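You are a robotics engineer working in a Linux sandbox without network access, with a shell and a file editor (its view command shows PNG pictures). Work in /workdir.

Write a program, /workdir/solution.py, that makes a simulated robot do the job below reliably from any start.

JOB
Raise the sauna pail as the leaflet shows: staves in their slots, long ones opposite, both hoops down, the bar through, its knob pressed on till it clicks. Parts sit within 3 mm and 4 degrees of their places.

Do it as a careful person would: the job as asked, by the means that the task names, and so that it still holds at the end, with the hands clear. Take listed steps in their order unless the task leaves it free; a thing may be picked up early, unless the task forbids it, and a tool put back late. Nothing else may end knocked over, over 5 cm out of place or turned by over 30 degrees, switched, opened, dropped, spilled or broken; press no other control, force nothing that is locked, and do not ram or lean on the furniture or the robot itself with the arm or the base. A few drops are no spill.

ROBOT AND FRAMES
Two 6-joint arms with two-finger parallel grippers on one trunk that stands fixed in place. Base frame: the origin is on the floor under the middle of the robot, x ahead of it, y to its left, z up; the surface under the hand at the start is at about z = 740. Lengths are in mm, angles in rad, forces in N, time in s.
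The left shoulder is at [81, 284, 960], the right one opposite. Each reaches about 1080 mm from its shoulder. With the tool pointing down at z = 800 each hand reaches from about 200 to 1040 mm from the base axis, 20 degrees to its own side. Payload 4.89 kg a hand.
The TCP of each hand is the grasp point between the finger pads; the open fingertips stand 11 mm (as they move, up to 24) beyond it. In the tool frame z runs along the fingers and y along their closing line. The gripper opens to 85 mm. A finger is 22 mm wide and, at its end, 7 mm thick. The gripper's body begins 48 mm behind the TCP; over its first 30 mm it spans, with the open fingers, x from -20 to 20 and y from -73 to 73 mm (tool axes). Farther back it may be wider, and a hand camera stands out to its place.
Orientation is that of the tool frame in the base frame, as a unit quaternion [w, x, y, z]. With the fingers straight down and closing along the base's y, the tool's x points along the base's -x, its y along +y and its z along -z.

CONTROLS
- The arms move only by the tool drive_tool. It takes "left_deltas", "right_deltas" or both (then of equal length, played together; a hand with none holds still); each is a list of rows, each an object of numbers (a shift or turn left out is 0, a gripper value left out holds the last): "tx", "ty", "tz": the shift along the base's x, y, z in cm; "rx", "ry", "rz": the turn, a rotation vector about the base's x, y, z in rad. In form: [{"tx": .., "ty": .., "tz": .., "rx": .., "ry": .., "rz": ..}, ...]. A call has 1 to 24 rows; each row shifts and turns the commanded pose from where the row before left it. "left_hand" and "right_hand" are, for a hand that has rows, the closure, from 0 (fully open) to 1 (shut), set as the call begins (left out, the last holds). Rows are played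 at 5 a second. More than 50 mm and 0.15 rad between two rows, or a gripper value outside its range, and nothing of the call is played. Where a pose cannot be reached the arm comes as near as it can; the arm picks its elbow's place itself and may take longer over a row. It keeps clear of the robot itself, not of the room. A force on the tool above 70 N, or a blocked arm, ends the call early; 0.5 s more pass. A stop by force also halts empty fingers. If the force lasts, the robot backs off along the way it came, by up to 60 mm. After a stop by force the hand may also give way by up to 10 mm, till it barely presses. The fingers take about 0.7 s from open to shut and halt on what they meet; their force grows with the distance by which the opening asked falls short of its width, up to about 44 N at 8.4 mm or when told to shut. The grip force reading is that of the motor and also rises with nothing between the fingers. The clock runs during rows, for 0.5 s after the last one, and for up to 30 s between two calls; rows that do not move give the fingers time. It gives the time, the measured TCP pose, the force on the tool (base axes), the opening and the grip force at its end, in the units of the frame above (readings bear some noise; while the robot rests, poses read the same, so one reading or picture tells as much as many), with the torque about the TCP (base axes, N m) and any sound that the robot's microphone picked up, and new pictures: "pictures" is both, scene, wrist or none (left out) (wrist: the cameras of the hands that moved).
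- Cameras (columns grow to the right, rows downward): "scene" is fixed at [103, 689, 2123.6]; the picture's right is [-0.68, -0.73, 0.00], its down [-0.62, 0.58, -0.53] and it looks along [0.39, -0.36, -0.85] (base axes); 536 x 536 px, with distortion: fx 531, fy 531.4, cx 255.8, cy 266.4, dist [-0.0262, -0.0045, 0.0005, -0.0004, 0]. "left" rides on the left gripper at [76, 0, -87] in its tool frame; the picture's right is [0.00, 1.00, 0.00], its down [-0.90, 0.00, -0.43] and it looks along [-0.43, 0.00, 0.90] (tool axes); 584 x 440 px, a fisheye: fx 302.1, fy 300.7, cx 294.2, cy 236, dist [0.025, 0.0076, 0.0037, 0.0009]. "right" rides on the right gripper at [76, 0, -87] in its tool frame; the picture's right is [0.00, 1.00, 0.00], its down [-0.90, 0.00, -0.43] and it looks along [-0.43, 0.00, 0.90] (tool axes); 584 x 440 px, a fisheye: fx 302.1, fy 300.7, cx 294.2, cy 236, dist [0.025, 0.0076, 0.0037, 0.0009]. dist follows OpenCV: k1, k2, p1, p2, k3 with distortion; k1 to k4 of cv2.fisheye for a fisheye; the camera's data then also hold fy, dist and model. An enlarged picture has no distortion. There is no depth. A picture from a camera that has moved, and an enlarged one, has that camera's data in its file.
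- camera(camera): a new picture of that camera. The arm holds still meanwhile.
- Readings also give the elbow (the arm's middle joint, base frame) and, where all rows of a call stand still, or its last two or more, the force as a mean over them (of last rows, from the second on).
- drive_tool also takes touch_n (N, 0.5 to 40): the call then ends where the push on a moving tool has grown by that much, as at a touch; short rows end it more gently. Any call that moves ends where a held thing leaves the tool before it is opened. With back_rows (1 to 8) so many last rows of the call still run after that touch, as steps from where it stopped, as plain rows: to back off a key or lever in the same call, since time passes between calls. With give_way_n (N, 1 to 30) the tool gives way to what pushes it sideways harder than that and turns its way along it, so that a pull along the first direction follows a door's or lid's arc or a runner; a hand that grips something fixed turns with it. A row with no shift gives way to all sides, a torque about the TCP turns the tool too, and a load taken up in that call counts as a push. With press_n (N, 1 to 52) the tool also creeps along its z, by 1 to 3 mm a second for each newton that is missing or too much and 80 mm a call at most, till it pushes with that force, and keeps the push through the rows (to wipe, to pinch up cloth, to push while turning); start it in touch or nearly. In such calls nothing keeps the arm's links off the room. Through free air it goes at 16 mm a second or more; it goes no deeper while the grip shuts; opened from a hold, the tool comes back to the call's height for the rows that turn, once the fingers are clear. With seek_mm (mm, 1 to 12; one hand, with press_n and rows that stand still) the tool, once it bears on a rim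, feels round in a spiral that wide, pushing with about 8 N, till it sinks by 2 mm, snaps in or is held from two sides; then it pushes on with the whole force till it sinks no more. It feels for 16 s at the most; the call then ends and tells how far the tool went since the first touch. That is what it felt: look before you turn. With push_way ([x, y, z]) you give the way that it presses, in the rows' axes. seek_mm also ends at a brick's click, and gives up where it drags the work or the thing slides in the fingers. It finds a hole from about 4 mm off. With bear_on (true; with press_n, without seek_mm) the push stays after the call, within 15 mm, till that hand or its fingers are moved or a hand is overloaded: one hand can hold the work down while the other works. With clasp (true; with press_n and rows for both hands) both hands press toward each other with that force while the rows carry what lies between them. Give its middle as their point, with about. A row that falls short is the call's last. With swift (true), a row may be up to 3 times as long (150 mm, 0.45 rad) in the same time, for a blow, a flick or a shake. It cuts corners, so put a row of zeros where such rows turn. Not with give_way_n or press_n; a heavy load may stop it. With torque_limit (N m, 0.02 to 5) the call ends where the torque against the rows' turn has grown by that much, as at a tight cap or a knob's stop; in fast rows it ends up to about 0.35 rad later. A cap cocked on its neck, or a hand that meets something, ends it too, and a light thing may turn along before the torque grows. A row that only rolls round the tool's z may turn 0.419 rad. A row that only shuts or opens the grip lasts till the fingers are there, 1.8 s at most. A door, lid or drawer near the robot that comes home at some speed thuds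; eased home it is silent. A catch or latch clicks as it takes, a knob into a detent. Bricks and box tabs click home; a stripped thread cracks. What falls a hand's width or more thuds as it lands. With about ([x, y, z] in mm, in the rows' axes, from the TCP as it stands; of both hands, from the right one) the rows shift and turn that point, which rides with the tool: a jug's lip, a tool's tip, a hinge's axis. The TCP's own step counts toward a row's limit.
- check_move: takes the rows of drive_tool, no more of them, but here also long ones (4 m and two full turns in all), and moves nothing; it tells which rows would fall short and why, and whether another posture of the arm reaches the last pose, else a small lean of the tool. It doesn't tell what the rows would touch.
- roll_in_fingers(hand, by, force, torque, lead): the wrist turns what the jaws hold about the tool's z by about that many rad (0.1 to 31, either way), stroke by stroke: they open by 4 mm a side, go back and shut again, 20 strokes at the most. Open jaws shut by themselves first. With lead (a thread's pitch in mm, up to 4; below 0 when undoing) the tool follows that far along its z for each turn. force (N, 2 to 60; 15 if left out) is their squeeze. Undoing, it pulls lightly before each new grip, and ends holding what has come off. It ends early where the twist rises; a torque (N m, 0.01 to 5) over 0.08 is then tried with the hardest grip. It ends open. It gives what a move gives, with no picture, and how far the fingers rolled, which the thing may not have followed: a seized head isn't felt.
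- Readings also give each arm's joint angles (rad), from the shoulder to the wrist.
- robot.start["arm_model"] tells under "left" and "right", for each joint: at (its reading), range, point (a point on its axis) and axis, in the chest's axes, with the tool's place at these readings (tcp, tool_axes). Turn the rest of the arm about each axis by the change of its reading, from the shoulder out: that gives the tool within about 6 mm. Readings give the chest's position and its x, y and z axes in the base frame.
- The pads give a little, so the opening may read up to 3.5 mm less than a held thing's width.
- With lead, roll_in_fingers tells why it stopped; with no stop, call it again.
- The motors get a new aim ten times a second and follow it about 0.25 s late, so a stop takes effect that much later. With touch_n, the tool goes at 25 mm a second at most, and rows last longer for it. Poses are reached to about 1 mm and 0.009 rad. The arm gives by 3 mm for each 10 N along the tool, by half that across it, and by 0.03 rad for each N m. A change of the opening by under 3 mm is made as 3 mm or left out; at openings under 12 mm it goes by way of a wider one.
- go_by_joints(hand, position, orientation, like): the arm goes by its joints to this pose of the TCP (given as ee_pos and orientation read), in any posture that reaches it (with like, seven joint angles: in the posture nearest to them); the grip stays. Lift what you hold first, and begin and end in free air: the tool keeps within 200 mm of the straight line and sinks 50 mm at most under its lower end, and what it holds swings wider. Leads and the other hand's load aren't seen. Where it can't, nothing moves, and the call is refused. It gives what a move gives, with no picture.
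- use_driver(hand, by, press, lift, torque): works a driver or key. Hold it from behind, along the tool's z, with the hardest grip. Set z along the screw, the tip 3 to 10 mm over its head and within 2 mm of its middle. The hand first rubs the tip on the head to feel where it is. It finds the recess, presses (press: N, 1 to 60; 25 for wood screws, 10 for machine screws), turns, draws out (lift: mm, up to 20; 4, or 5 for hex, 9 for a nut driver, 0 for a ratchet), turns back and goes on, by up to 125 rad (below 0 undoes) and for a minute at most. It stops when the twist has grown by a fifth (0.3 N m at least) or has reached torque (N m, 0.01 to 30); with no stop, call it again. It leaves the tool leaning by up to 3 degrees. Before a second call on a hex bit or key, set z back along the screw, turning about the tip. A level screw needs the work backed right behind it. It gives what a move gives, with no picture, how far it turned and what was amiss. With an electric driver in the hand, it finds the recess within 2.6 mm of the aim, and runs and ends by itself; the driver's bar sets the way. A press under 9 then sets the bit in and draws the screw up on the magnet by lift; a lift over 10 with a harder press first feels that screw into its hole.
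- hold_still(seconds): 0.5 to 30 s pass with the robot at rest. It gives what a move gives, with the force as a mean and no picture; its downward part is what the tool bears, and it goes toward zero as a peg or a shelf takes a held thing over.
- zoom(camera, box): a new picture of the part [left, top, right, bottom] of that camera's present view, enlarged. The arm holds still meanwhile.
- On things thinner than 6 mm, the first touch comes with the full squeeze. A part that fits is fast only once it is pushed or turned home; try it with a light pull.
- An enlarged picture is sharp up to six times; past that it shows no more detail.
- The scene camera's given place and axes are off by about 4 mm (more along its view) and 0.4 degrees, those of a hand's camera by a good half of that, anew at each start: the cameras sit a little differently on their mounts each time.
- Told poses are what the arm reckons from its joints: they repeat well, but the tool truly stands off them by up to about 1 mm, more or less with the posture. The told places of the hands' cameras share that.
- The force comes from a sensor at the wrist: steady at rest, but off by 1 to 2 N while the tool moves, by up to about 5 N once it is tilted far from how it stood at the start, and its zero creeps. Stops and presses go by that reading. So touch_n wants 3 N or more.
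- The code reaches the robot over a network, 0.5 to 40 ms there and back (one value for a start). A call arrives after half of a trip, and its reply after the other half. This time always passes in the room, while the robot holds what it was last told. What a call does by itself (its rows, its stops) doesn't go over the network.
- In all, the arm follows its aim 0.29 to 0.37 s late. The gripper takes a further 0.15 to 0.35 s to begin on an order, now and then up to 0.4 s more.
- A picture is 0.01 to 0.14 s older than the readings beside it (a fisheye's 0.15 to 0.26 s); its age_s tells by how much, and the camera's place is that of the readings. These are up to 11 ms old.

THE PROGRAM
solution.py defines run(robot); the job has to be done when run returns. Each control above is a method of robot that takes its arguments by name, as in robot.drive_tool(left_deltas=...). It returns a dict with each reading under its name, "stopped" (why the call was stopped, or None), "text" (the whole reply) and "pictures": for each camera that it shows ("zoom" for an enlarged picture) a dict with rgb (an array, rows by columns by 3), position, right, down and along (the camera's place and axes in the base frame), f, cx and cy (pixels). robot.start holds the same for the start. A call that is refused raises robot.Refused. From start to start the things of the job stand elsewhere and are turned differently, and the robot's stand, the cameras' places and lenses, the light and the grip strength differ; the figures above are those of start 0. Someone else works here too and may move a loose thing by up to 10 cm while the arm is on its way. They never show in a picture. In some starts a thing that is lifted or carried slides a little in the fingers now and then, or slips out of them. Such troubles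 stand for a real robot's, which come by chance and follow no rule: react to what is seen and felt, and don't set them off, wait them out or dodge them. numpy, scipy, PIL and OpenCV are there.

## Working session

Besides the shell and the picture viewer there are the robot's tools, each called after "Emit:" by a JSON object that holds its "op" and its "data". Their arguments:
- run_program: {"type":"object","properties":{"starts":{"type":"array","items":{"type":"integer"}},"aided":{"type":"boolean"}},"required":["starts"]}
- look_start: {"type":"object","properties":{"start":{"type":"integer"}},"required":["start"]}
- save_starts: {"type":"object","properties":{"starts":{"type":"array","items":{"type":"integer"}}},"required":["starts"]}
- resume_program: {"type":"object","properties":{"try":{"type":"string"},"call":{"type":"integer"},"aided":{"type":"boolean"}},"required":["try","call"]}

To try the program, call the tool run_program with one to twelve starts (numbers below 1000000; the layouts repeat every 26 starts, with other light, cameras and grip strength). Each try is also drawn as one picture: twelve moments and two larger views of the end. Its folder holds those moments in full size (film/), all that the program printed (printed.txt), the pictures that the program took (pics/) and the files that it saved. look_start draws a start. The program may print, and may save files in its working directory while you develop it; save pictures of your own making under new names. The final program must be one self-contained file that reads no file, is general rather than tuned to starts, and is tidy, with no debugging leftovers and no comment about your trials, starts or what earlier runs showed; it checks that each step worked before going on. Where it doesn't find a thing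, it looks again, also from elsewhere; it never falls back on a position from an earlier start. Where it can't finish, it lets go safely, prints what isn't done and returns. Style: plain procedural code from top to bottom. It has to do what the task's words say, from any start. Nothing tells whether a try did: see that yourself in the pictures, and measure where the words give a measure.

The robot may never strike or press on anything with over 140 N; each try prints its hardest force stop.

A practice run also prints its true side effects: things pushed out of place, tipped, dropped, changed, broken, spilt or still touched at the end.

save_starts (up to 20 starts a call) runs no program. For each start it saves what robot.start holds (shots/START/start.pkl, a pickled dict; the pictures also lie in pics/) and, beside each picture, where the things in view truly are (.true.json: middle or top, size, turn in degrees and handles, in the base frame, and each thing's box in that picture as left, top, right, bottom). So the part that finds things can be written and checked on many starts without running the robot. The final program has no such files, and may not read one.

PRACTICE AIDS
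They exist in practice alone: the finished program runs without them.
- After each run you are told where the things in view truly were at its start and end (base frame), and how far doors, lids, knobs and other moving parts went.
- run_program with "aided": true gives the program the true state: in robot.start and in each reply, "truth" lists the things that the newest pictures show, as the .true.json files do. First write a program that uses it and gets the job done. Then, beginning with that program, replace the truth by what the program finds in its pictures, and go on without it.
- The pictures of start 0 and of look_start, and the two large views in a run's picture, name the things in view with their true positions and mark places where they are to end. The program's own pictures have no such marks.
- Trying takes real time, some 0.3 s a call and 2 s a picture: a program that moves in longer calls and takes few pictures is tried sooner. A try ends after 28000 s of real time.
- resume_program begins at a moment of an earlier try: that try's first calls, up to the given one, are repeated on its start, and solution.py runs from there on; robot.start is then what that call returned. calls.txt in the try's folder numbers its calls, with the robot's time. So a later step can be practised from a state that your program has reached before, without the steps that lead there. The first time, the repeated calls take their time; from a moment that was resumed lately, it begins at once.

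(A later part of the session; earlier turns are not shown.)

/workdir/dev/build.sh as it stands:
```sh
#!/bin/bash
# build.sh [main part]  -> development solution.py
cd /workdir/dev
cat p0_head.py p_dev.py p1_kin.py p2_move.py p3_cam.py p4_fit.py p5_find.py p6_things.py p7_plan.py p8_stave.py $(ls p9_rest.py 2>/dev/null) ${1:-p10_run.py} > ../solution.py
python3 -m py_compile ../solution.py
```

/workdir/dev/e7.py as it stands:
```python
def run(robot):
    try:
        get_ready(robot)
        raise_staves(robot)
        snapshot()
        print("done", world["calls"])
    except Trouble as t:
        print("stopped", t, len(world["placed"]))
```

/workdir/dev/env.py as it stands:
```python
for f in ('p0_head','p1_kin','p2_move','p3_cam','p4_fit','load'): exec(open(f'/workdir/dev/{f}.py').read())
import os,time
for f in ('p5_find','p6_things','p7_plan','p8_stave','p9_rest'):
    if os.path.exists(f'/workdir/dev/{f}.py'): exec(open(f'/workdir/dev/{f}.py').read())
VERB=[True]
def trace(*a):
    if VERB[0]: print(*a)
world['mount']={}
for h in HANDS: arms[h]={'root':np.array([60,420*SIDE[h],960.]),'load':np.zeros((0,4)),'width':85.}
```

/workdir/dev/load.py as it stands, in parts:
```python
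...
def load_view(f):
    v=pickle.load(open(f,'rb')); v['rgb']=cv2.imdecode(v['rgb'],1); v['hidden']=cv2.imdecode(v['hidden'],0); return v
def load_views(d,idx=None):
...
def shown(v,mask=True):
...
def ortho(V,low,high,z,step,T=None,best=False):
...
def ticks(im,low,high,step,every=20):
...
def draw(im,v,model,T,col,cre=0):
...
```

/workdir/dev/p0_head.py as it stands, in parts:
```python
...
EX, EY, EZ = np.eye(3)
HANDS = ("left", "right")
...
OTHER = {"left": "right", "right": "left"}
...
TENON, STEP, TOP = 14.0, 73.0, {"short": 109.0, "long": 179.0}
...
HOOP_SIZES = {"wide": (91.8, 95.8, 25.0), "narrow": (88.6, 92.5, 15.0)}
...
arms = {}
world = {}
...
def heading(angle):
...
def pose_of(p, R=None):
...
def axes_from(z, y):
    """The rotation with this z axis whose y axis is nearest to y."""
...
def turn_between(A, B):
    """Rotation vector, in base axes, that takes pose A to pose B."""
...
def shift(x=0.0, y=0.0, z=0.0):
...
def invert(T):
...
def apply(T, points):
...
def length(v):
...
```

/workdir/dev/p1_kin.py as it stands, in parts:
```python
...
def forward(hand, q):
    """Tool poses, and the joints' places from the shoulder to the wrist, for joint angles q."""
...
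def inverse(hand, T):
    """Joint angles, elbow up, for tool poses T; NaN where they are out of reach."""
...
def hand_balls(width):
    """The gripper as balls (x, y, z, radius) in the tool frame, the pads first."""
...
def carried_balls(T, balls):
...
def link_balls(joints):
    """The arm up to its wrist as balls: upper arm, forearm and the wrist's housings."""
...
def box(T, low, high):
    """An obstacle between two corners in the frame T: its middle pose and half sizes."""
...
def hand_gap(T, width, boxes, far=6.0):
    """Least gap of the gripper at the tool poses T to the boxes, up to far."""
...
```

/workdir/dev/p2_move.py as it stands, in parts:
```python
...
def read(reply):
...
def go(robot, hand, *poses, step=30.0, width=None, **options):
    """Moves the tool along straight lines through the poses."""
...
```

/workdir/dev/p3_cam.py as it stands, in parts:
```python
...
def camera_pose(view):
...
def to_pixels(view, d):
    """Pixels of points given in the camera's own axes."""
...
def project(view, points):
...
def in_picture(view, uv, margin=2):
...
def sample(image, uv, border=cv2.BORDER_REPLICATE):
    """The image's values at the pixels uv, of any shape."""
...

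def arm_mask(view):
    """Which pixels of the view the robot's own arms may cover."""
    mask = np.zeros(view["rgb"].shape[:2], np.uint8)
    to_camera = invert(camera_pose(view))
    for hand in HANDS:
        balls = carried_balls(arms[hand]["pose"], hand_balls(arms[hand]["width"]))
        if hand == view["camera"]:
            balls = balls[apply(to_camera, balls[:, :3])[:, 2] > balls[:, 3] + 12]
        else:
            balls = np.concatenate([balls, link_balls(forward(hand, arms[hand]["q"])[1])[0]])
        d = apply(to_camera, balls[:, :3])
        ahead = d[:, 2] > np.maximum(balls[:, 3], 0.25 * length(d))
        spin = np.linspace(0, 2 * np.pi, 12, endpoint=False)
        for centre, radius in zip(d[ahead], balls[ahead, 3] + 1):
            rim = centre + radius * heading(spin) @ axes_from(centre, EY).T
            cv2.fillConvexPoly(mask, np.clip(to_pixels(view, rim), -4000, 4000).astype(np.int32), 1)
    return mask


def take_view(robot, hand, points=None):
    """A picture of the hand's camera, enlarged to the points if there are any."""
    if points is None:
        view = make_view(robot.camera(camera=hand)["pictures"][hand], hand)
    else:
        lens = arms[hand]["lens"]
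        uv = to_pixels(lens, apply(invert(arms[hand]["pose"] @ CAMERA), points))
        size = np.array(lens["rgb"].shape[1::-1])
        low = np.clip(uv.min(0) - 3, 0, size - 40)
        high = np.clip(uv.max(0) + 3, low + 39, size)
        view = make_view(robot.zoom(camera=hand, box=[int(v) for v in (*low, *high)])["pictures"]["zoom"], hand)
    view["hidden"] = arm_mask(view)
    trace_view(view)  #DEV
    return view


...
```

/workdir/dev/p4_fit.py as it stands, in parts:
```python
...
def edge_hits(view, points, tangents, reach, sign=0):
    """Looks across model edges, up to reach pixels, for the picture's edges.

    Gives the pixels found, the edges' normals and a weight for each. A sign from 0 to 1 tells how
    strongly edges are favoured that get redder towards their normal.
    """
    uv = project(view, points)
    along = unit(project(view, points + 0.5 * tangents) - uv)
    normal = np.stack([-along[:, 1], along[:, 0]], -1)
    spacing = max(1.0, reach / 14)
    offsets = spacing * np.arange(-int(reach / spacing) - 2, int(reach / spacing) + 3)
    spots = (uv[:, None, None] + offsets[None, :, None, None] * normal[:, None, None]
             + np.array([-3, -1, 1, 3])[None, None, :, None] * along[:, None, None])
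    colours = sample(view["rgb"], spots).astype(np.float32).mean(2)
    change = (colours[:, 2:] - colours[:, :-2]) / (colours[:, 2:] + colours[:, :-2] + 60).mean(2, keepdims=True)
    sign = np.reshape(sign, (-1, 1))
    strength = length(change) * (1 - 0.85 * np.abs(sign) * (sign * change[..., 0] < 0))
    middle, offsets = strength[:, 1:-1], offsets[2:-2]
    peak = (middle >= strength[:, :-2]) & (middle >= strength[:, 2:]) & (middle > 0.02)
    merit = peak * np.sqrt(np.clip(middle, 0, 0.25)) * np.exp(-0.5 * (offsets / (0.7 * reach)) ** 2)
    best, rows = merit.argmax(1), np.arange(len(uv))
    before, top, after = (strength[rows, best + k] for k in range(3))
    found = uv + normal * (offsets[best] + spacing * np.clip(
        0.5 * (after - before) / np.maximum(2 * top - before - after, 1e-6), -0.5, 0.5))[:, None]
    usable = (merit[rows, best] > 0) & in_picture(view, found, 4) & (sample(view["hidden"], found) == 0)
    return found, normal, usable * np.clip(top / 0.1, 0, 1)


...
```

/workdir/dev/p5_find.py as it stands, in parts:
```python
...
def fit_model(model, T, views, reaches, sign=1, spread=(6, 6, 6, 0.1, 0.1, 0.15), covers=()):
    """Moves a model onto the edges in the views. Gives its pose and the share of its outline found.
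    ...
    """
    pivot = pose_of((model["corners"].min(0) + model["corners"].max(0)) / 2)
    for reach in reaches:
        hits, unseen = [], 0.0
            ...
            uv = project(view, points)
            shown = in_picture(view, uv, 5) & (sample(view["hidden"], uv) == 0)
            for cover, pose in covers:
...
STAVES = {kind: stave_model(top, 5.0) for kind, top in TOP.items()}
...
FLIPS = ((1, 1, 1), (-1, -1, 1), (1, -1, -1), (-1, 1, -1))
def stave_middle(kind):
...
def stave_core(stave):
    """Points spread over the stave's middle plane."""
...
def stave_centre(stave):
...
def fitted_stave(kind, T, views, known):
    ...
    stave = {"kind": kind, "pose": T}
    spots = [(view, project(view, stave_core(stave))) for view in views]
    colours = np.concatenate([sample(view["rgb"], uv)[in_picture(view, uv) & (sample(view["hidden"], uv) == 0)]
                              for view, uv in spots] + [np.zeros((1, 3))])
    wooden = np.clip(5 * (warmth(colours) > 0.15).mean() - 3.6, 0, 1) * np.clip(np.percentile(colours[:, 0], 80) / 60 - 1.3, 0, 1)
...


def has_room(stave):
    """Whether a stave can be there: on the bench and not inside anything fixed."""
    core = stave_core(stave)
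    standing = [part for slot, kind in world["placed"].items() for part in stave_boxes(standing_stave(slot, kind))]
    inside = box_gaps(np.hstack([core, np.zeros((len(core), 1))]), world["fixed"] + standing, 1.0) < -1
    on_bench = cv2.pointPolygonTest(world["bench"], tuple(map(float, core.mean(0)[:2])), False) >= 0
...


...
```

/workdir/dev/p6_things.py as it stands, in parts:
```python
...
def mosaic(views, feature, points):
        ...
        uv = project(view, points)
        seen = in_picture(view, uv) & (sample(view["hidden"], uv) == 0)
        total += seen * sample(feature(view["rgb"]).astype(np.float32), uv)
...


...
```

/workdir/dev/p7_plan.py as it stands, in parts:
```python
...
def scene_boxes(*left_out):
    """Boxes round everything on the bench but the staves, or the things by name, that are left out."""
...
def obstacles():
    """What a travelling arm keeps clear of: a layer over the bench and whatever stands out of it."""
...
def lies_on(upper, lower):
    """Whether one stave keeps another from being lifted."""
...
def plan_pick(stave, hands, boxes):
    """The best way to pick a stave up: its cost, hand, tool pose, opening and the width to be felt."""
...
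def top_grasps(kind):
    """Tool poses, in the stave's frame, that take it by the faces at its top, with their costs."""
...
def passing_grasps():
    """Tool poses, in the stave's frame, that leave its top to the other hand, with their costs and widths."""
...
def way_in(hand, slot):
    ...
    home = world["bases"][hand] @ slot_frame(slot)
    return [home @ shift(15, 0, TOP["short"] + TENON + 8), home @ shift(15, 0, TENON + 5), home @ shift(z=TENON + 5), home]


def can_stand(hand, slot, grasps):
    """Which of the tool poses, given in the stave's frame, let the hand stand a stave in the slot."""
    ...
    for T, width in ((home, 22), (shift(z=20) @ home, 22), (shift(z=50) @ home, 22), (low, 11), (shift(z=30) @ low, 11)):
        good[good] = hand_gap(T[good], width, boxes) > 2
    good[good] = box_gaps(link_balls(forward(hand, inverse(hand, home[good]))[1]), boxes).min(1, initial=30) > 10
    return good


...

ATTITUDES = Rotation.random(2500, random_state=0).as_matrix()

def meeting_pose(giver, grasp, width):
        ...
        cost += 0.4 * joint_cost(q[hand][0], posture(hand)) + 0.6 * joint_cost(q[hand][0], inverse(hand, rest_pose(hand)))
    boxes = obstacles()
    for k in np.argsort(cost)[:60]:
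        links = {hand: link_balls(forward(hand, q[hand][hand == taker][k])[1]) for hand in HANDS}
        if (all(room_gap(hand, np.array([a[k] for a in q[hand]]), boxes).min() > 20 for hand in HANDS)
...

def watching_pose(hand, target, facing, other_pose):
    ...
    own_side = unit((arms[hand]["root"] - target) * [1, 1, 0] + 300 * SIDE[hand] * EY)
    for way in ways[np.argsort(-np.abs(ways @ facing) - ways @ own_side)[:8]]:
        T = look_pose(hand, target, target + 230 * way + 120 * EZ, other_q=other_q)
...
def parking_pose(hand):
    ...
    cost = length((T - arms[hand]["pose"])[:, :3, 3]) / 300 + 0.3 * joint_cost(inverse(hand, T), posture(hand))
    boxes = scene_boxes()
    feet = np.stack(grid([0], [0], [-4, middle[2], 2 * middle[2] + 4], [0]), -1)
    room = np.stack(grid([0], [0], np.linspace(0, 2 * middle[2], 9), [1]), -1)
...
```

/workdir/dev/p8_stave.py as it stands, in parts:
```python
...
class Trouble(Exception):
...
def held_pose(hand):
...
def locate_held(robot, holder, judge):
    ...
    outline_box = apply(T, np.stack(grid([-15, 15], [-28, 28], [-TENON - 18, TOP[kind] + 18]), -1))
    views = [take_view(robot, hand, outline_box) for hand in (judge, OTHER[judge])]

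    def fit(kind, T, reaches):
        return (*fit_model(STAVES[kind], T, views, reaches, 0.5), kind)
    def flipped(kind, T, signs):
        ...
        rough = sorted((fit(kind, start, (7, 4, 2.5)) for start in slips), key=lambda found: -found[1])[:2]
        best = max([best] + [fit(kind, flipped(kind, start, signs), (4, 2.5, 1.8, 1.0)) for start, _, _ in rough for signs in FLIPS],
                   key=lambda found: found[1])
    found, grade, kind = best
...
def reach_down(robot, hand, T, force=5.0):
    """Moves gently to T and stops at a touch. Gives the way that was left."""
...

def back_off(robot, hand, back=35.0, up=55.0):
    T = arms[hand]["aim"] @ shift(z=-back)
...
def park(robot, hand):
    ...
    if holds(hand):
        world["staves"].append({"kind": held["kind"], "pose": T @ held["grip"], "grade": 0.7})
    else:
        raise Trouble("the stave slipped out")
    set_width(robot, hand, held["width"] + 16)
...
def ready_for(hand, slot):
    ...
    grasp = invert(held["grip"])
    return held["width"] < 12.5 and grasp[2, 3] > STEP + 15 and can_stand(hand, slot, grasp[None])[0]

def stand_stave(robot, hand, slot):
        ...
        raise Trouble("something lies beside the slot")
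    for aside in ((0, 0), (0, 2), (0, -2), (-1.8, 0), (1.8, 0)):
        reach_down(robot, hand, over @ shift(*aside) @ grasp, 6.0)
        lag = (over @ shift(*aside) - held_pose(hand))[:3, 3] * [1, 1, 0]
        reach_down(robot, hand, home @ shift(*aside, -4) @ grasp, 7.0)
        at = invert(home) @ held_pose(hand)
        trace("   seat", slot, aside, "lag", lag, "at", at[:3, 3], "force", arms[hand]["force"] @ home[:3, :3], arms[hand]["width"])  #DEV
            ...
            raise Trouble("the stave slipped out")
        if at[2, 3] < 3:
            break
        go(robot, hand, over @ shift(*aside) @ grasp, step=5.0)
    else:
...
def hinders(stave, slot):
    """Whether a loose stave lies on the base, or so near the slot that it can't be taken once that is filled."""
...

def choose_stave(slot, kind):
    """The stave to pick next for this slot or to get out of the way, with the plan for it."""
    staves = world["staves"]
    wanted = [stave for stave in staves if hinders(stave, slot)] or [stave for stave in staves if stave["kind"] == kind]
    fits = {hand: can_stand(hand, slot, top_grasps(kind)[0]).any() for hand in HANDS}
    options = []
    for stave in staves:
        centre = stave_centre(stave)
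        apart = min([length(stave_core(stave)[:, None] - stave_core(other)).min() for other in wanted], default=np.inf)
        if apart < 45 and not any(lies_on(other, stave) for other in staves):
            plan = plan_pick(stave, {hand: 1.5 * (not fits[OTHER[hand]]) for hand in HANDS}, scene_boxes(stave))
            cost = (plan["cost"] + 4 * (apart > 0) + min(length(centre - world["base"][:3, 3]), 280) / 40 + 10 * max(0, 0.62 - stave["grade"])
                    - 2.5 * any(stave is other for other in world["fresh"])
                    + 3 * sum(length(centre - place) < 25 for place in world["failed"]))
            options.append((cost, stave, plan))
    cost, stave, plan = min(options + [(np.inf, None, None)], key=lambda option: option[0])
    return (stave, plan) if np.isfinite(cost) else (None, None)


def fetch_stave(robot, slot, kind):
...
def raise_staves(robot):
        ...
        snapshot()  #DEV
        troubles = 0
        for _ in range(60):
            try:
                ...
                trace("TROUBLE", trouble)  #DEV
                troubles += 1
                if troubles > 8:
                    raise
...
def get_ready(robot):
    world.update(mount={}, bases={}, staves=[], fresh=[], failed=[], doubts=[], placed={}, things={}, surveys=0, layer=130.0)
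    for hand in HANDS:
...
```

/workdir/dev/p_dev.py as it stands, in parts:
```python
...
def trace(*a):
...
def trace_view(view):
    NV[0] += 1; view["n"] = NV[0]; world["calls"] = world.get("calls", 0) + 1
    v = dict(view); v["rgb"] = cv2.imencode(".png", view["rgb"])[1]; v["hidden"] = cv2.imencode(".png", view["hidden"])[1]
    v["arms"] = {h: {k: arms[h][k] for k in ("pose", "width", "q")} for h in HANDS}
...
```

View /workdir/runs/011_start19/film.png

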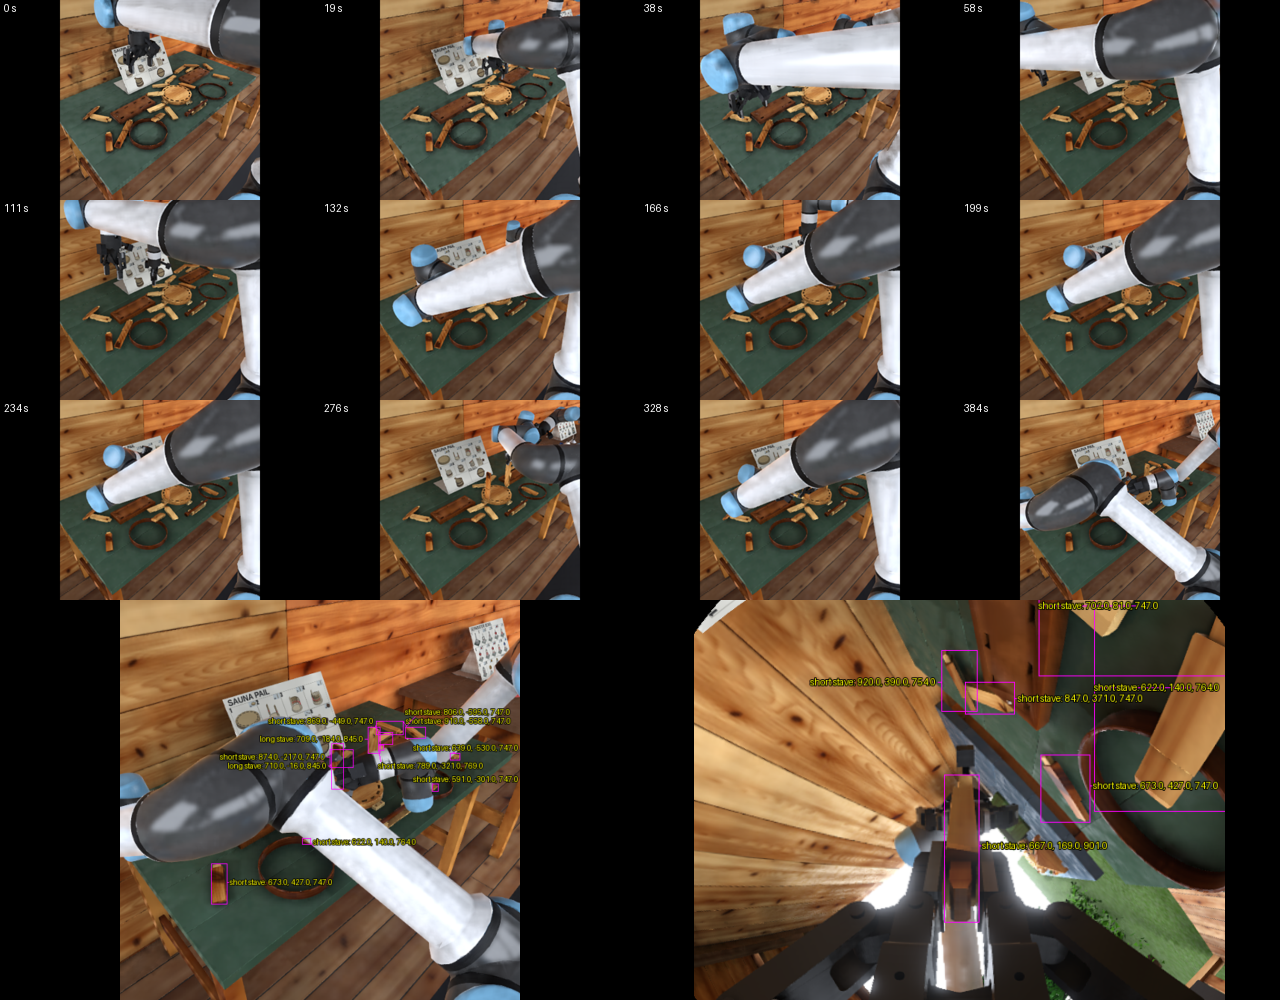

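```bash
cd /workdir; cut -c1-260 runs/011_start23/log.txt | grep -v "slots \|   own" | sed -n '5,75p'
```

```text
[  68.6|  85|   6] fixed [(0.96, array([ 74.  , 290.  ,  -2.33])), (0.83, array([  76.  , -290.  ,   -2.33]))] easel 0.71 [210.   -60.   -24.33] -0.03489949670250097
[  68.6| 110|  32] survey 16 [('s', 612.0, -218.0, 747.0, 0.77), ('s', 644.0, -637.0, 747.0, 0.76), ('s', 762.0, -237.0, 753.0, 0.76), ('s', 827.0, 409.0, 749.0, 0.76), ('s', 625.0, 353.0, 747.0, 0.74), ('s', 622.0, -492.0, 747.0, 0.72), ('s', 849.0, 14.0, 749
[  68.6| 112|  34] thing bar 0.76 (array([585.28,  -0.58, 760.82]), array([-0.  , -1.  , -0.01])) [0.76 0.5  0.44 0.27]
[  68.6| 113|  35] thing knob 0.68 (array([ 911.87, -584.3 ,  741.03]), array([-0.07,  0.05,  1.  ])) [0.68 0.67 0.62 0.59]
[  68.6| 113|  35] thing wide 0.69 (array([612.73, 163.76, 740.32]), array([0., 0., 1.])) [0.69 0.45 0.  ]
[  68.6| 114|  35] thing narrow 0.69 (array([ 634.88, -361.35,  738.97]), array([0., 0., 1.])) [0.69 0.44 0.  ]
[  68.6| 114|  35] === slot 4 long calls 62
[ 105.8| 142|  37] look left [849.45  13.56] views 37 left 16 [('s', 850.0, 14.0, 748.0, 0.82)]
[ 105.8| 142|  37] pick left short [849.73  13.95 748.42] 0.7 (np.float64(48.0), array([0., 0., 0.]), np.float64(5.5)) 55.0
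[ 111.2| 147|  37]    check view 40 0.89 [-0.19  0.15 -0.22]
[ 116.1| 151|  37]    shut 33.5 [-0.5 -0.1  0.7]
[ 118.6| 154|  37] park left [839.77 121.09 786.85]
[ 123.2| 160|  37]    touched left left 5.4 [-0.6 -0.1  0.8]
[ 132.8| 172|  38] look left [944.16 381.34] views 41 left 16 [('s', 827.0, 409.0, 749.0, 0.82), ('l', 945.0, 381.0, 753.0, 0.8), ('s', 1048.0, 294.0, 749.0, 0.61)]
[ 132.8| 172|  38] pick left long [944.55 380.88 752.52] 0.7 (np.float64(78.0), array([0., 0., 0.]), np.float64(5.5)) 55.0
[ 137.5| 176|  38]    check view 44 0.83 [-0.35 -0.01 -0.47]
[ 142.4| 181|  38]    shut 33.8 [-0.5  0.2  0.8]
[ 145.0| 184|  38] meet left [770.38 130.02 914.33] [-0.43 -0.71 -0.55] [ 0.56  0.36 -0.75] grasp [ -1.5   0.  174. ] [ 0.  0. -1.] 11.0
[ 150.2| 194|  39] held left right views 45 long 0.79 [-0.05 -0.85 -0.32] [-0.16  0.28 -0.77] w 33.8
[ 155.2| 199|  39]    taken 10.1 [3.2 1.3 3.1] [-0.3 -1.9 -2.2]
[ 166.6| 218|  39] held right right views 47 long 0.72 [3.57 3.13 2.37] [ 0.1  -1.03 -0.22] w 10.4
[ 173.4| 228|  39]    touched right left 20.7 [-0.3  0.3  0.6]
[ 173.4| 228|  39]    seat 4 (0, 0) lag [-0.7  -1.22 -0.  ] at [ 1.41 -0.49 16.69] force [0.3 0.3 0.6] 10.4
[ 176.9| 234|  39]    touched right left 5.7 [-0.2 -0.1  0.9]
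[ 176.9| 234|  39]    seat 4 (0, 2) lag [-0.15  0.27  0.  ] at [-0.27  1.75  1.68] force [-0.1  0.2  0.9] 10.4
[ 181.2| 239|  39] === slot 12 long calls 120
[ 187.7| 247|  40] look right [ 761.86 -236.88] views 49 left 15 [('s', 762.0, -237.0, 752.0, 0.87)]
[ 187.7| 247|  40] pick right short [ 761.81 -237.01  751.53] 1.0 (np.float64(48.0), array([12.,  0.,  0.]), np.float64(1.5)) 55.0
[ 191.8| 251|  40]    check view 52 0.87 [ 0.55  0.33 -0.17]
[ 197.0| 255|  40]    shut 33.1 [ 0.9 -0.6  1.3]
[ 199.5| 258|  40] park right [ 837.13 -301.86  790.88]
[ 203.6| 264|  40]    touched right left 4.7 [ 0.3 -0.1  1. ]
[ 212.9| 275|  42] look right [ 840.38 -299.98] views 53 left 15 [('s', 839.0, -301.0, 770.0, 0.85)]
[ 212.9| 276|  42] pick right short [ 839.27 -300.83  769.7 ] 0.5 (np.float64(48.0), array([0., 0., 0.]), np.float64(5.5)) 55.0
[ 217.9| 280|  42]    check view 56 0.88 [ 0.27 -0.52 -0.15]
[ 223.0| 284|  42]    shut 34.6 [-0.2 -0.6  0.1]
[ 225.5| 288|  42] park right [ 840.29 -300.04  785.8 ]
[ 229.3| 292|  42]    touched right left 4.8 [-0.6 -0.4  0.9]
[ 238.7| 305|  44] look right [ 840.38 -299.98] views 57 left 15 [('s', 840.0, -300.0, 769.0, 0.83)]
[ 238.7| 305|  44] pick right short [ 840.48 -300.04  769.47] 0.5 (np.float64(48.0), array([0., 0., 0.]), np.float64(5.5)) 55.0
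[ 243.6| 310|  44]    check view 60 0.91 [-0.13  0.19 -0.11]
[ 248.8| 314|  44]    shut 34.6 [-0.4 -0.1  0.3]
[ 251.3| 318|  44] park right [ 840.16 -300.11  786.14]
[ 255.1| 322|  44]    touched right left 4.8 [-0.2 -0.3  0.5]
[ 264.4| 335|  45] look right [ 840.38 -299.98] views 61 left 15 [('s', 840.0, -300.0, 769.0, 0.87)]
[ 264.4| 335|  46] pick right short [ 840.1  -299.91  769.15] 0.6 (np.float64(48.0), array([0., 0., 0.]), np.float64(3.5)) 55.0
[ 269.5| 339|  46]    check view 64 0.84 [ 0.1  -0.2  -0.17]
[ 274.4| 344|  46]    shut 33.1 [-0.4 -0.1  0.2]
[ 277.0| 348|  46] park right [ 840.22 -300.08  788.97]
[ 280.8| 352|  46]    touched right left 4.5 [0.  0.  0.5]
[ 290.2| 364|  47] look right [ 840.38 -299.98] views 65 left 15 [('s', 840.0, -299.0, 769.0, 0.87)]
[ 290.2| 364|  47] pick right short [ 840.39 -299.37  769.2 ] 0.5 (np.float64(48.0), array([0., 0., 0.]), np.float64(5.5)) 55.0
[ 295.2| 369|  47]    check view 68 0.9 [ 0.23 -0.04 -0.03]
[ 300.1| 373|  47]    shut 34.6 [-0.2 -0.2  0.4]
[ 302.7| 376|  47] park right [ 839.49 -300.5   786.32]
[ 306.4| 381|  48]    touched right left 4.1 [-0.5 -0.4  1.1]
[ 315.8| 393|  49] look right [ 840.38 -299.98] views 69 left 15 [('s', 840.0, -300.0, 769.0, 0.85)]
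[ 315.8| 393|  49] pick right short [ 840.27 -300.06  769.31] 0.6 (np.float64(48.0), array([0., 0., 0.]), np.float64(3.5)) 55.0
[ 320.8| 397|  49]    check view 72 0.9 [ 0.12 -0.08 -0.07]
[ 326.0| 401|  49]    shut 33.5 [-0.4 -0.3  0.4]
[ 328.5| 404|  49] park right [ 839.27 -300.63  788.73]
[ 332.3| 409|  49]    touched right left 4.4 [-0.4 -0.2  0.8]
[ 341.7| 420|  51] look right [ 840.38 -299.98] views 73 left 15 [('s', 840.0, -300.0, 769.0, 0.85)]
[ 341.7| 420|  51] pick right short [ 839.9  -299.99  768.84] 0.6 (np.float64(48.0), array([0., 0., 0.]), np.float64(3.5)) 55.0
[ 346.8| 424|  51]    check view 76 0.91 [-0.03 -0.24 -0.07]
[ 351.7| 427|  51]    shut 33.5 [-0.6  0.1  0. ]
[ 354.2| 430|  51] park right [ 839.59 -300.44  788.38]
[ 358.0| 433|  51]    touched right left 4.0 [ 0.  -0.3  1. ]
[ 367.4| 442|  53] look right [ 840.38 -299.98] views 77 left 15 [('s', 840.0, -299.0, 770.0, 0.86)]
[ 367.4| 442|  53] pick right short [ 839.68 -299.29  769.57] 0.6 (np.float64(48.0), array([0., 0., 0.]), np.float64(5.5)) 55.0
[ 372.4| 445|  53]    check view 80 0.92 [ 0.16 -0.28  0.02]
```

```bash
cd /workdir; cat > dev/sv.py <<'E'
# sv.py rundir out cols size idx...   montage of saved views
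import sys,pickle,cv2,numpy as np
d,out,cols,size=sys.argv[1],sys.argv[2],int(sys.argv[3]),int(sys.argv[4])
ims=[]
for i in sys.argv[5:]:
    v=pickle.load(open(f'{d}/views_{int(i):03d}.pkl','rb')); im=cv2.imdecode(v['rgb'],1)[:,:,::-1].copy(); h=cv2.imdecode(v['hidden'],0)
    cv2.drawContours(im,cv2.findContours(h,cv2.RETR_LIST,cv2.CHAIN_APPROX_SIMPLE)[0],-1,(255,0,255),1)
    k=size/max(im.shape[:2]); im=cv2.resize(im,None,fx=k,fy=k,interpolation=cv2.INTER_AREA); c=np.zeros((size,size,3),np.uint8); c[:im.shape[0],:im.shape[1]]=im[:size,:size]
    cv2.putText(c,i+v['camera'][0],(4,16),0,.6,(0,255,255),2); ims.append(c)
while len(ims)%cols: ims.append(0*ims[0])
cv2.imwrite(out,np.vstack([np.hstack(ims[k:k+cols]) for k in range(0,len(ims),cols)]))
E
python3 dev/sv.py runs/011_start19 tmp/a.png 4 330 45 46 47 48 69 70 71 72 73 74 75 76
```

```text
(no output)
```

View /workdir/tmp/a.png

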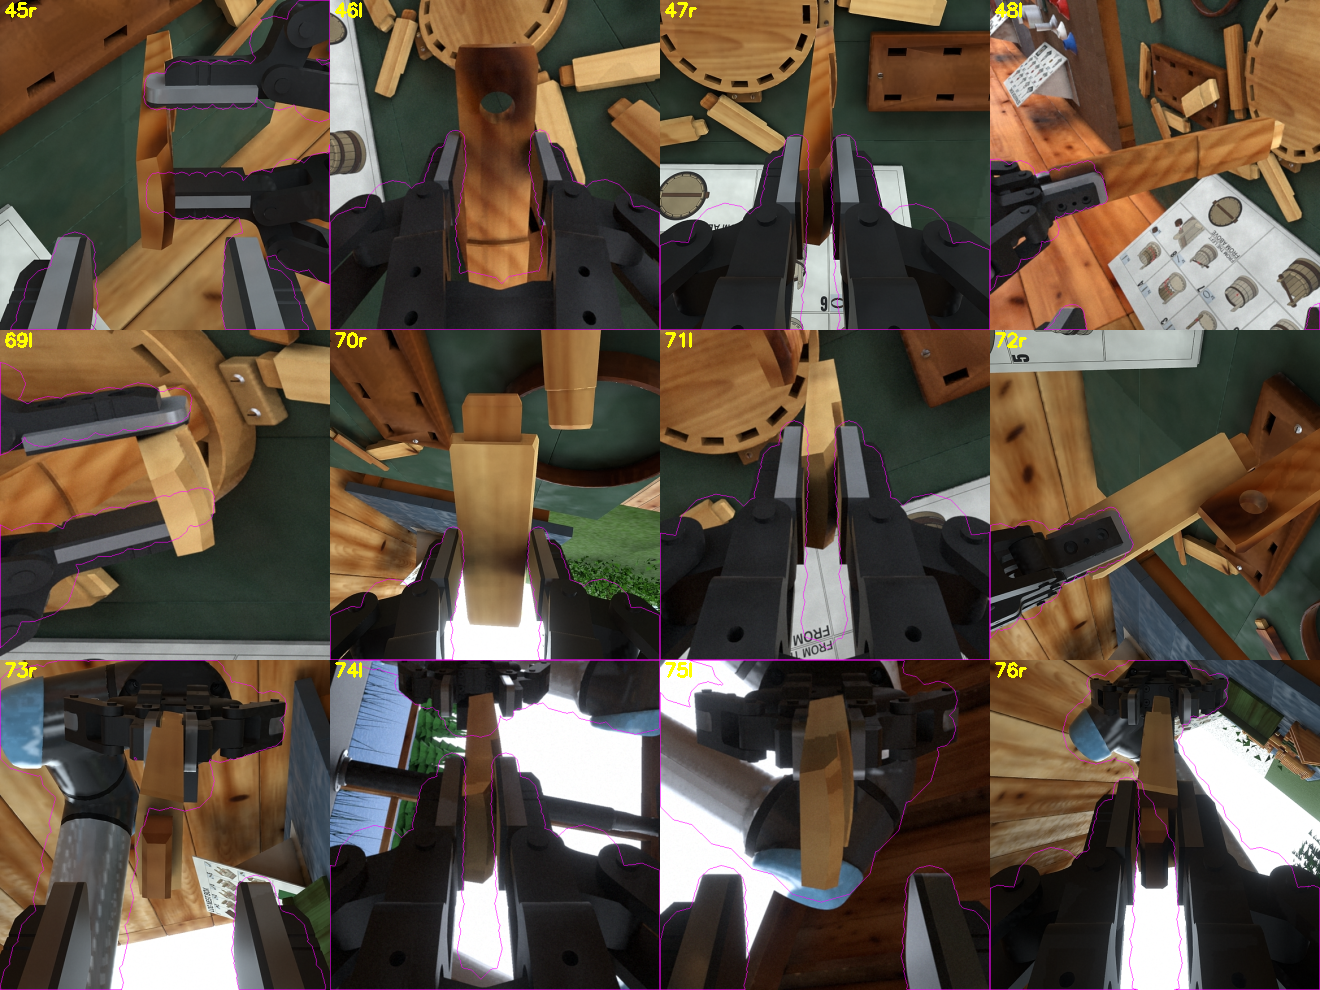

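```bash
cd /workdir/dev; cat >> load.py <<'E'
def load_state(d,n=None):
    fs=sorted(glob.glob(d+'/state_*.pkl')); f=fs[-1] if n is None else d+'/state_%04d.pkl'%n
    w,a,nv=pickle.load(open(f,'rb')); world.clear(); world.update(w); arms.update(a); return nv
E
cat > /tmp/t.py <<'E'
exec(open('/workdir/dev/env.py').read())
d='/workdir/runs/011_start23'
load_state(d)
for s in world['staves']:
    p=plan_pick(s,{'left':0,'right':0},scene_boxes(s))
    print(s['kind'],stave_centre(s),s['pose'][2,:3],round(p['cost'],1),p.get('hand'),p.get('info'),p.get('opening'),[i for i,o in enumerate(world['staves']) if lies_on(o,s)])
V=load_views(d,range(13,37))
cv2.imwrite('/workdir/tmp/a.png',ticks(ortho(V,(720,-660),(1120,-160),750,0.6,best=True),(720,-660),(1120,-160),0.6,40))
E
python3 /tmp/t.py
```

```text
short [826.86 408.66 748.68] [-1.   -0.01 -0.01] 0.5 left (np.float64(48.0), array([0., 0., 0.]), np.float64(5.5)) 55.0 []
short [1047.66  294.14  748.63] [-1.   -0.02  0.02] 1.4 left (np.float64(48.0), array([-25.,   0.,   0.]), np.float64(1.5)) 55.0 [10]
short [ 612.41 -218.3   746.97] [-1.   -0.09 -0.01] 0.6 right (np.float64(48.0), array([0., 0., 0.]), np.float64(3.5)) 55.0 []
short [ 643.85 -636.67  746.94] [-0.99 -0.1  -0.02] 0.6 right (np.float64(48.0), array([0., 0., 0.]), np.float64(3.5)) 55.0 []
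short [ 761.86 -236.88  753.26] [-0.98 -0.2  -0.08] 0.6 right (np.float64(48.0), array([12.,  0.,  0.]), np.float64(3.5)) 55.0 []
short [625.07 353.1  747.49] [-1.    0.05 -0.02] 0.4 left (np.float64(48.0), array([0., 0., 0.]), np.float64(5.5)) 55.0 []
short [ 621.66 -491.56  746.98] [-1.    0.03 -0.01] 0.5 right (np.float64(38.0), array([-12.,   0.,   0.]), np.float64(3.5)) 55.0 []
short [ 790.56 -602.77  748.24] [-1.   -0.03 -0.01] 0.4 right (np.float64(48.0), array([0., 0., 0.]), np.float64(5.5)) 55.0 []
short [937.79 153.62 750.33] [-0.99 -0.11  0.01] 0.7 left (np.float64(48.0), array([0., 0., 0.]), np.float64(5.5)) 55.0 []
short [894.48 -98.37 749.1 ] [-1.    0.07 -0.  ] 2.3 right (np.float64(8.0), array([0., 0., 0.]), np.float64(5.5)) 55.0 []
short [1080.3   258.46  759.12] [-0.98 -0.06  0.21] 7.9 left (np.float64(58.0), array([38.,  6., 17.]), np.float64(1.5)) 77.0 []
short [ 908.8  -465.43  765.12] [0.95 0.1  0.28] 0.5 right (np.float64(48.0), array([0., 0., 0.]), np.float64(5.5)) 55.0 [13]
short [ 980.09 -480.12  750.84] [0.9  0.43 0.03] 3.6 right (np.float64(38.0), array([0., 6., 0.]), np.float64(1.5)) 55.0 [13]
long [ 934.2  -349.24  754.66] [ 1.   -0.05  0.08] 0.6 right (np.float64(78.0), array([0., 0., 0.]), np.float64(5.5)) 55.0 []
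short [840.38 120.02 769.  ] [-1. -0.  0.] 0.6 left (np.float64(48.0), array([0., 0., 0.]), np.float64(5.5)) 55.0 []
```

View /workdir/tmp/a.png

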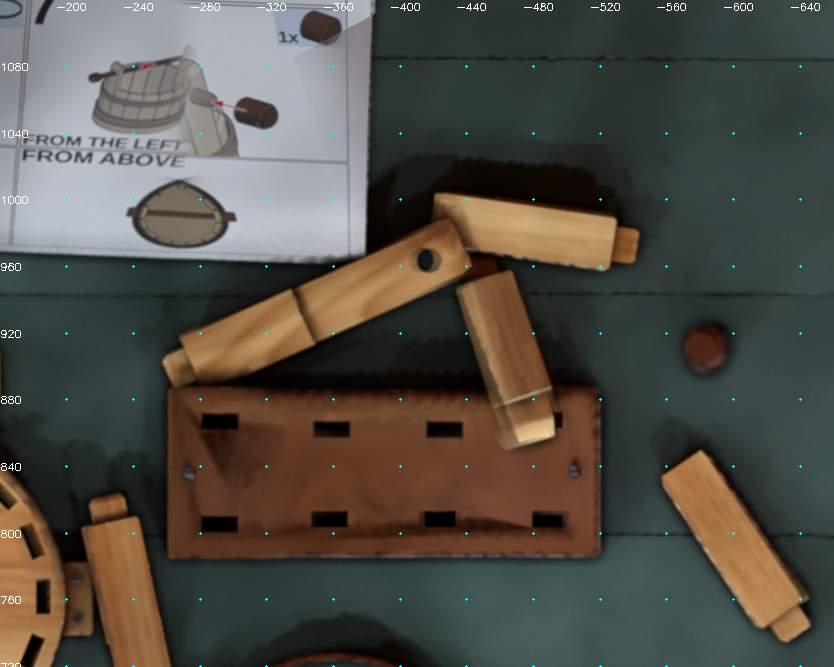

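```bash
cd /workdir/dev; cp -r /workdir/dev /workdir/tmp/dev_bak1; cat > /tmp/ed.py <<'E'
import re
def sub(f,a,b,n=1):
    s=open('/workdir/dev/'+f).read()
    assert s.count(a)>=1,(f,a[:60])
    assert n==0 or s.count(a)==n,(f,a[:60],s.count(a))
    open('/workdir/dev/'+f,'w').write(s.replace(a,b))
def func(f,name,new):
    s=open('/workdir/dev/'+f).read()
    m=re.search(r'^def '+name+r'\(.*?(?=^\S|\Z)',s.split('\0')[0][0:],re.S|re.M) if False else None
    i=s.index('\ndef '+name+'(')+1 if not s.startswith('def '+name+'(') else 0
    m=re.compile(r'\n\n\n(?=\S)').search(s,i)
    j=m.start() if m else len(s.rstrip('\n'))
    open('/workdir/dev/'+f,'w').write(s[:i]+new.strip('\n')+s[j:])
E
cp /tmp/ed.py /workdir/dev/ed.py
cat > /tmp/e.py <<'E'
exec(open('/workdir/dev/ed.py').read())
func('p3_cam.py','arm_mask','''
def arm_depths(view):
    """For each pixel of the view, how far off the robot's own arms cover it, in steps of 4 mm up to 255."""
    depths = np.full(view["rgb"].shape[:2], 255, np.uint8)
    balls = [carried_balls(arms[hand]["pose"], hand_balls(arms[hand]["width"])) for hand in HANDS]
    balls += [link_balls(forward(hand, arms[hand]["q"])[1])[0] for hand in HANDS if hand != view["camera"]]
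    balls = carried_balls(invert(camera_pose(view)), np.concatenate(balls))
    balls = balls[balls[:, 2] > np.maximum(balls[:, 3] + 12, 0.25 * length(balls[:, :3]))]
    for ball in balls[np.argsort(-length(balls[:, :3]))]:
        rim = ball[:3] + (ball[3] + 1) * heading(np.arange(12) * np.pi / 6) @ axes_from(ball[:3], EY).T
        corners = np.clip(to_pixels(view, rim), -4000, 4000).astype(np.int32)
        cv2.fillConvexPoly(depths, corners, int(min(255, length(ball[:3]) / 4)))
    return depths


def in_sight(view, points, uv, margin=2):
    """Which points, seen at the pixels uv, lie in the picture with no arm in front of them."""
    far = np.minimum(length(points - camera_pose(view)[:3, 3]) / 4 + 1.5, 254)
    return in_picture(view, uv, margin) & (sample(view["arms at"], uv) > far)
''')
sub('p3_cam.py','view["hidden"] = arm_mask(view)','view["arms at"] = arm_depths(view)')
sub('p4_fit.py','in_picture(view, found, 4) & (sample(view["hidden"], found) == 0)','in_sight(view, points, found, 4)')
sub('p5_find.py','in_picture(view, uv, 5) & (sample(view["hidden"], uv) == 0)','in_sight(view, points, uv, 5)')
sub('p5_find.py','seen = in_picture(view, uv) & (sample(view["hidden"], uv) == 0)','seen = in_sight(view, points, uv)')
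sub('p5_find.py','''    spots = [(view, project(view, stave_core(stave))) for view in views]
    colours = np.concatenate([sample(view["rgb"], uv)[in_picture(view, uv) & (sample(view["hidden"], uv) == 0)]
                              for view, uv in spots] + [np.zeros((1, 3))])''','''    core = stave_core(stave)
    spots = [(view, project(view, core)) for view in views]
    colours = np.concatenate([sample(view["rgb"], uv)[in_sight(view, core, uv)] for view, uv in spots] + [np.zeros((1, 3))])''')
sub('p6_things.py','seen = in_picture(view, uv) & (sample(view["hidden"], uv) == 0)','seen = in_sight(view, points, uv)')
sub('p_dev.py','v["hidden"] = cv2.imencode(".png", view["hidden"])[1]','v["arms at"] = cv2.imencode(".png", view["arms at"])[1]; v["held"] = {h: arms[h]["held"] for h in HANDS}')
sub('load.py',"v['hidden']=cv2.imdecode(v['hidden'],0); return v","""
    if 'hidden' in v:
        a=dict(arms); arms.update({h:dict(arms[h],**v['arms'][h]) for h in HANDS}); v['arms at']=arm_depths(v); arms.update(a)
    else: v['arms at']=cv2.imdecode(v['arms at'],0)
    v['hidden']=(v['arms at']<255).astype(np.uint8); return v""")
sub('sv.py',"h=cv2.imdecode(v['hidden'],0)","h=cv2.imdecode(v['hidden'],0) if 'hidden' in v else (cv2.imdecode(v['arms at'],0)<255).astype(np.uint8)")
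E
python3 /tmp/e.py
cat > /tmp/t.py <<'E'
exec(open('/workdir/dev/env.py').read())
d='/workdir/runs/011_start19'
load_state(d)
ims=[]
for n,holder,grasp in ((75,'right',None),(77,'right',None)):
    V=load_views(d,[n,n+1])
    G=passing_grasps()[0]
    best=None
    for g in G[:2]:
        for fl in FLIPS[:1]:
            T0=V[0]['arms'][holder]['pose']@invert(g)
            T,gr=fit_model(STAVES['short'],T0,V,(5,3,1.8,1.0),0.5)
            dd=invert(T0)@T; print(n,round(gr,2),dd[:3,3],np.degrees(turn_between(np.eye(4),dd)),apply(T,stave_middle('short')))
            if best is None or gr>best[0]: best=(gr,T)
    for v in V:
        im=shown(v,False); draw(im,v,STAVES['short'],best[1],(0,255,0),1); ims.append(cv2.resize(im,(440,440)))
cv2.imwrite('/workdir/tmp/a.png',np.hstack(ims[:3]))
E
python3 /tmp/t.py
```

```text
75 0.68 [-0.07 -1.84  0.34] [-1.93  1.87 -2.27] [664.14 170.37 960.45]
75 0.85 [0.47 1.66 0.53] [ 1.78 -0.07 -0.08] [665.61 170.06 961.68]
77 0.64 [-0.19 -2.04  0.25] [-1.71  1.49 -0.12] [666.11 169.17 899.51]
77 0.68 [ 0.57 -0.89  2.95] [-0.43  0.49  1.48] [668.25 171.65 900.98]
```

View /workdir/tmp/a.png

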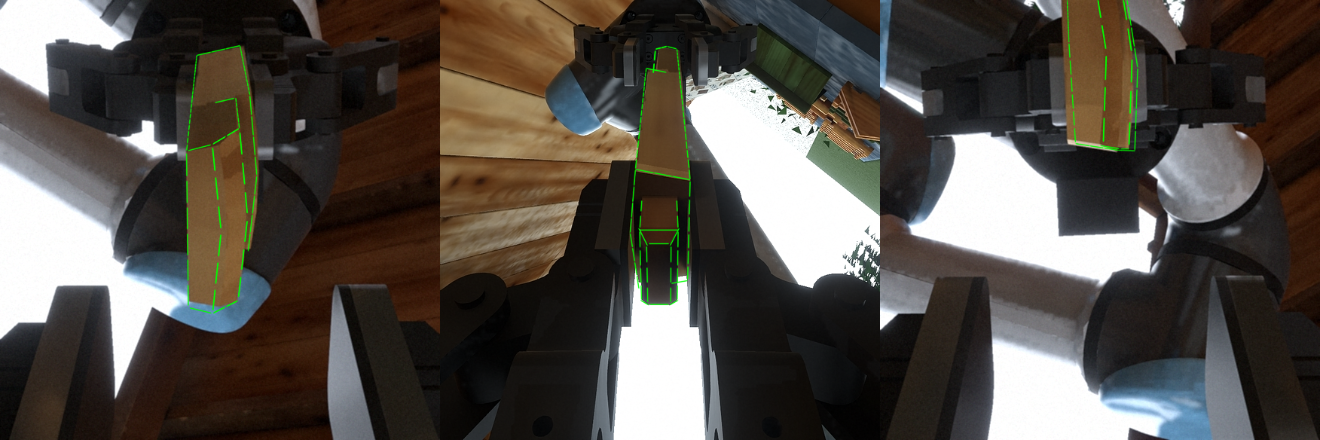

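```bash
cd /workdir/dev; cat > /tmp/e.py <<'E'
exec(open('/workdir/dev/ed.py').read())
sub('p7_plan.py','def can_stand(hand, slot, grasps):','def can_stand(hand, slot, grasps, gap=2.0):')
sub('p7_plan.py','good[good] = hand_gap(T[good], width, boxes) > 2\n','good[good] = hand_gap(T[good], width, boxes) > gap\n')
sub('p7_plan.py','''    boxes = obstacles()
    for k in np.argsort(cost)[:60]:
        links''','''    boxes = obstacles()
    for k in np.argsort(cost + jitter(len(cost)))[:60]:
        links''')
sub('p7_plan.py','''ATTITUDES = Rotation''','''def jitter(count):
    """Costs that make a choice come out differently after each trouble."""
    return min(world["troubles"], 3) * np.random.default_rng(world["troubles"]).random(count)


ATTITUDES = Rotation''')
sub('p7_plan.py','np.argsort(-np.abs(ways @ facing) - ways @ own_side)[:8]','np.argsort(jitter(len(ways)) / 2 - np.abs(ways @ facing) - ways @ own_side)[:8]')
sub('p7_plan.py','''    boxes = scene_boxes()
    feet =''','''    others = np.array([stave_centre(stave) for stave in world["staves"]] + [base])
    cost += np.clip(130 - length(apply(S, middle)[:, None] - others).min(1), 0, None) / 60
    hoops = [box(P, (-90, -90, 0), (90, 90, 30)) for name, P in world["things"].items() if name in HOOP_SIZES]
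    boxes = scene_boxes() + hoops
    feet =''')
func('p8_stave.py','choose_stave','''
def choose_stave(slot, kind):
    """The stave to pick next, for this slot or to get it out of the way, with the plan for it."""
    staves = world["staves"]
    wanted = [stave for stave in staves if hinders(stave, slot)] or [stave for stave in staves if stave["kind"] == kind]
    fits = {hand: can_stand(hand, slot, top_grasps(kind)[0]).any() for hand in HANDS}
    options = [(np.inf, None, None)]
    for stave in staves:
        centre = stave_centre(stave)
        apart = min([length(stave_core(stave)[:, None] - stave_core(other)).min() for other in wanted], default=np.inf)
        parked = any(length(centre - place) < 15 for place in world["parked"])
        if (apart == 0 or apart < 35 and not parked) and not any(lies_on(other, stave) for other in staves):
            plan = plan_pick(stave, {hand: 4.0 * (not fits[OTHER[hand]]) for hand in HANDS}, scene_boxes(stave))
            cost = (plan["cost"] + min(length(centre - world["base"][:3, 3]), 280) / 40 + 10 * max(0, 0.62 - stave["grade"])
                    + (8 + apart / 5) * (apart > 0) - 2.5 * any(stave is other for other in world["fresh"])
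                    + 3 * sum(length(centre - place) < 25 for place in world["failed"]))
            options.append((cost, stave, plan))
    return min(options, key=lambda option: option[0])[1:]
''')
sub('p8_stave.py','''        world["staves"].append({"kind": held["kind"], "pose": T @ held["grip"], "grade": 0.7})
''','''        world["staves"].append({"kind": held["kind"], "pose": T @ held["grip"], "grade": 0.7})
        world["parked"].append(stave_centre(world["staves"][-1]))
''')
sub('p8_stave.py','doubts=[], placed={}','doubts=[], parked=[], troubles=0, placed={}')
sub('p8_stave.py','''        troubles = 0
''','''        world["troubles"] = 0
''')
sub('p8_stave.py','''                troubles += 1
                if troubles > 8:''','''                world["troubles"] += 1
                if world["troubles"] > 8:''')
sub('p8_stave.py','can_stand(hand, slot, grasp[None])[0]','can_stand(hand, slot, grasp[None], -1.0)[0]')
sub('p8_stave.py','''    views = [take_view(robot, hand, outline_box) for hand in (judge, OTHER[judge])]
''','''    views = [take_view(robot, hand, outline_box) for hand in (judge, OTHER[judge])]
    views[1]["told"] = pose_of((world["bases"][judge] - world["bases"][OTHER[judge]])[:3, 3]) @ views[1]["told"]
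''')
sub('p8_stave.py','''        best = max([best] + [fit(kind, flipped(kind, start, signs), (4, 2.5, 1.8, 1.0)) for start, _, _ in rough for signs in FLIPS],
                   key=lambda found: found[1])''','''        slipped = max((fit(kind, flipped(kind, start, signs), (4, 2.5, 1.8, 1.0)) for start, _, _ in rough for signs in FLIPS),
                      key=lambda found: found[1])
        best = slipped if slipped[1] > best[1] + 0.06 else best''')
sub('p7_plan.py','home @ shift(15, 0, TENON + 5), home @ shift(z=TENON + 5), home]','home @ shift(15, 0, TENON + 6), home @ shift(z=TENON + 5), home]')
sub('p8_stave.py','''def back_off(''','''def trim(robot, hand, T, point):
    """Shifts the aim till a point of the tool is read level with where the pose T has it. Gives that shift."""
    total = np.eye(4)
    for _ in range(3):
        miss = (apply(T, point) - apply(arms[hand]["pose"], point)) * [1, 1, 0]
        trace("      trim", miss, (inverse(hand, arms[hand]["aim"])[0] - arms[hand]["q"]) * 1000, arms[hand]["force"])  #DEV
        if length(miss) < 0.6 or length(arms[hand]["force"]) > 4:
            break
        total = pose_of(0.8 * miss) @ total
        go(robot, hand, total @ T, still=1)
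    return total


def back_off(''')
sub('p8_stave.py','''    for aside in ((0, 0), (0, 2), (0, -2), (-1.8, 0), (1.8, 0)):
        reach_down(robot, hand, over @ shift(*aside) @ grasp, 6.0)
        lag = (over @ shift(*aside) - held_pose(hand))[:3, 3] * [1, 1, 0]
        reach_down(robot, hand, home @ shift(*aside, -4) @ grasp, 7.0)''','''    for aside in ((0, 0), (0, 2), (0, -2), (-1.8, 0), (1.8, 0)):
        reach_down(robot, hand, over @ shift(*aside) @ grasp, 6.0)
        trimmed = trim(robot, hand, over @ shift(*aside) @ grasp, apply(invert(grasp), -TENON * EZ))
        lag = trimmed[:3, 3]  #DEV
        reach_down(robot, hand, trimmed @ home @ shift(*aside, -4) @ grasp, 7.0)''')
sub('p8_stave.py','''        if at[2, 3] < 3:
            break
        go(robot, hand, over @ shift(*aside) @ grasp, step=5.0)''','''        if at[2, 3] < 4:
            break
        go(robot, hand, trimmed @ over @ shift(*aside) @ grasp, step=5.0)''')
E
python3 /tmp/e.py; ./build.sh e7.py && echo ok
```

```text
ok
```

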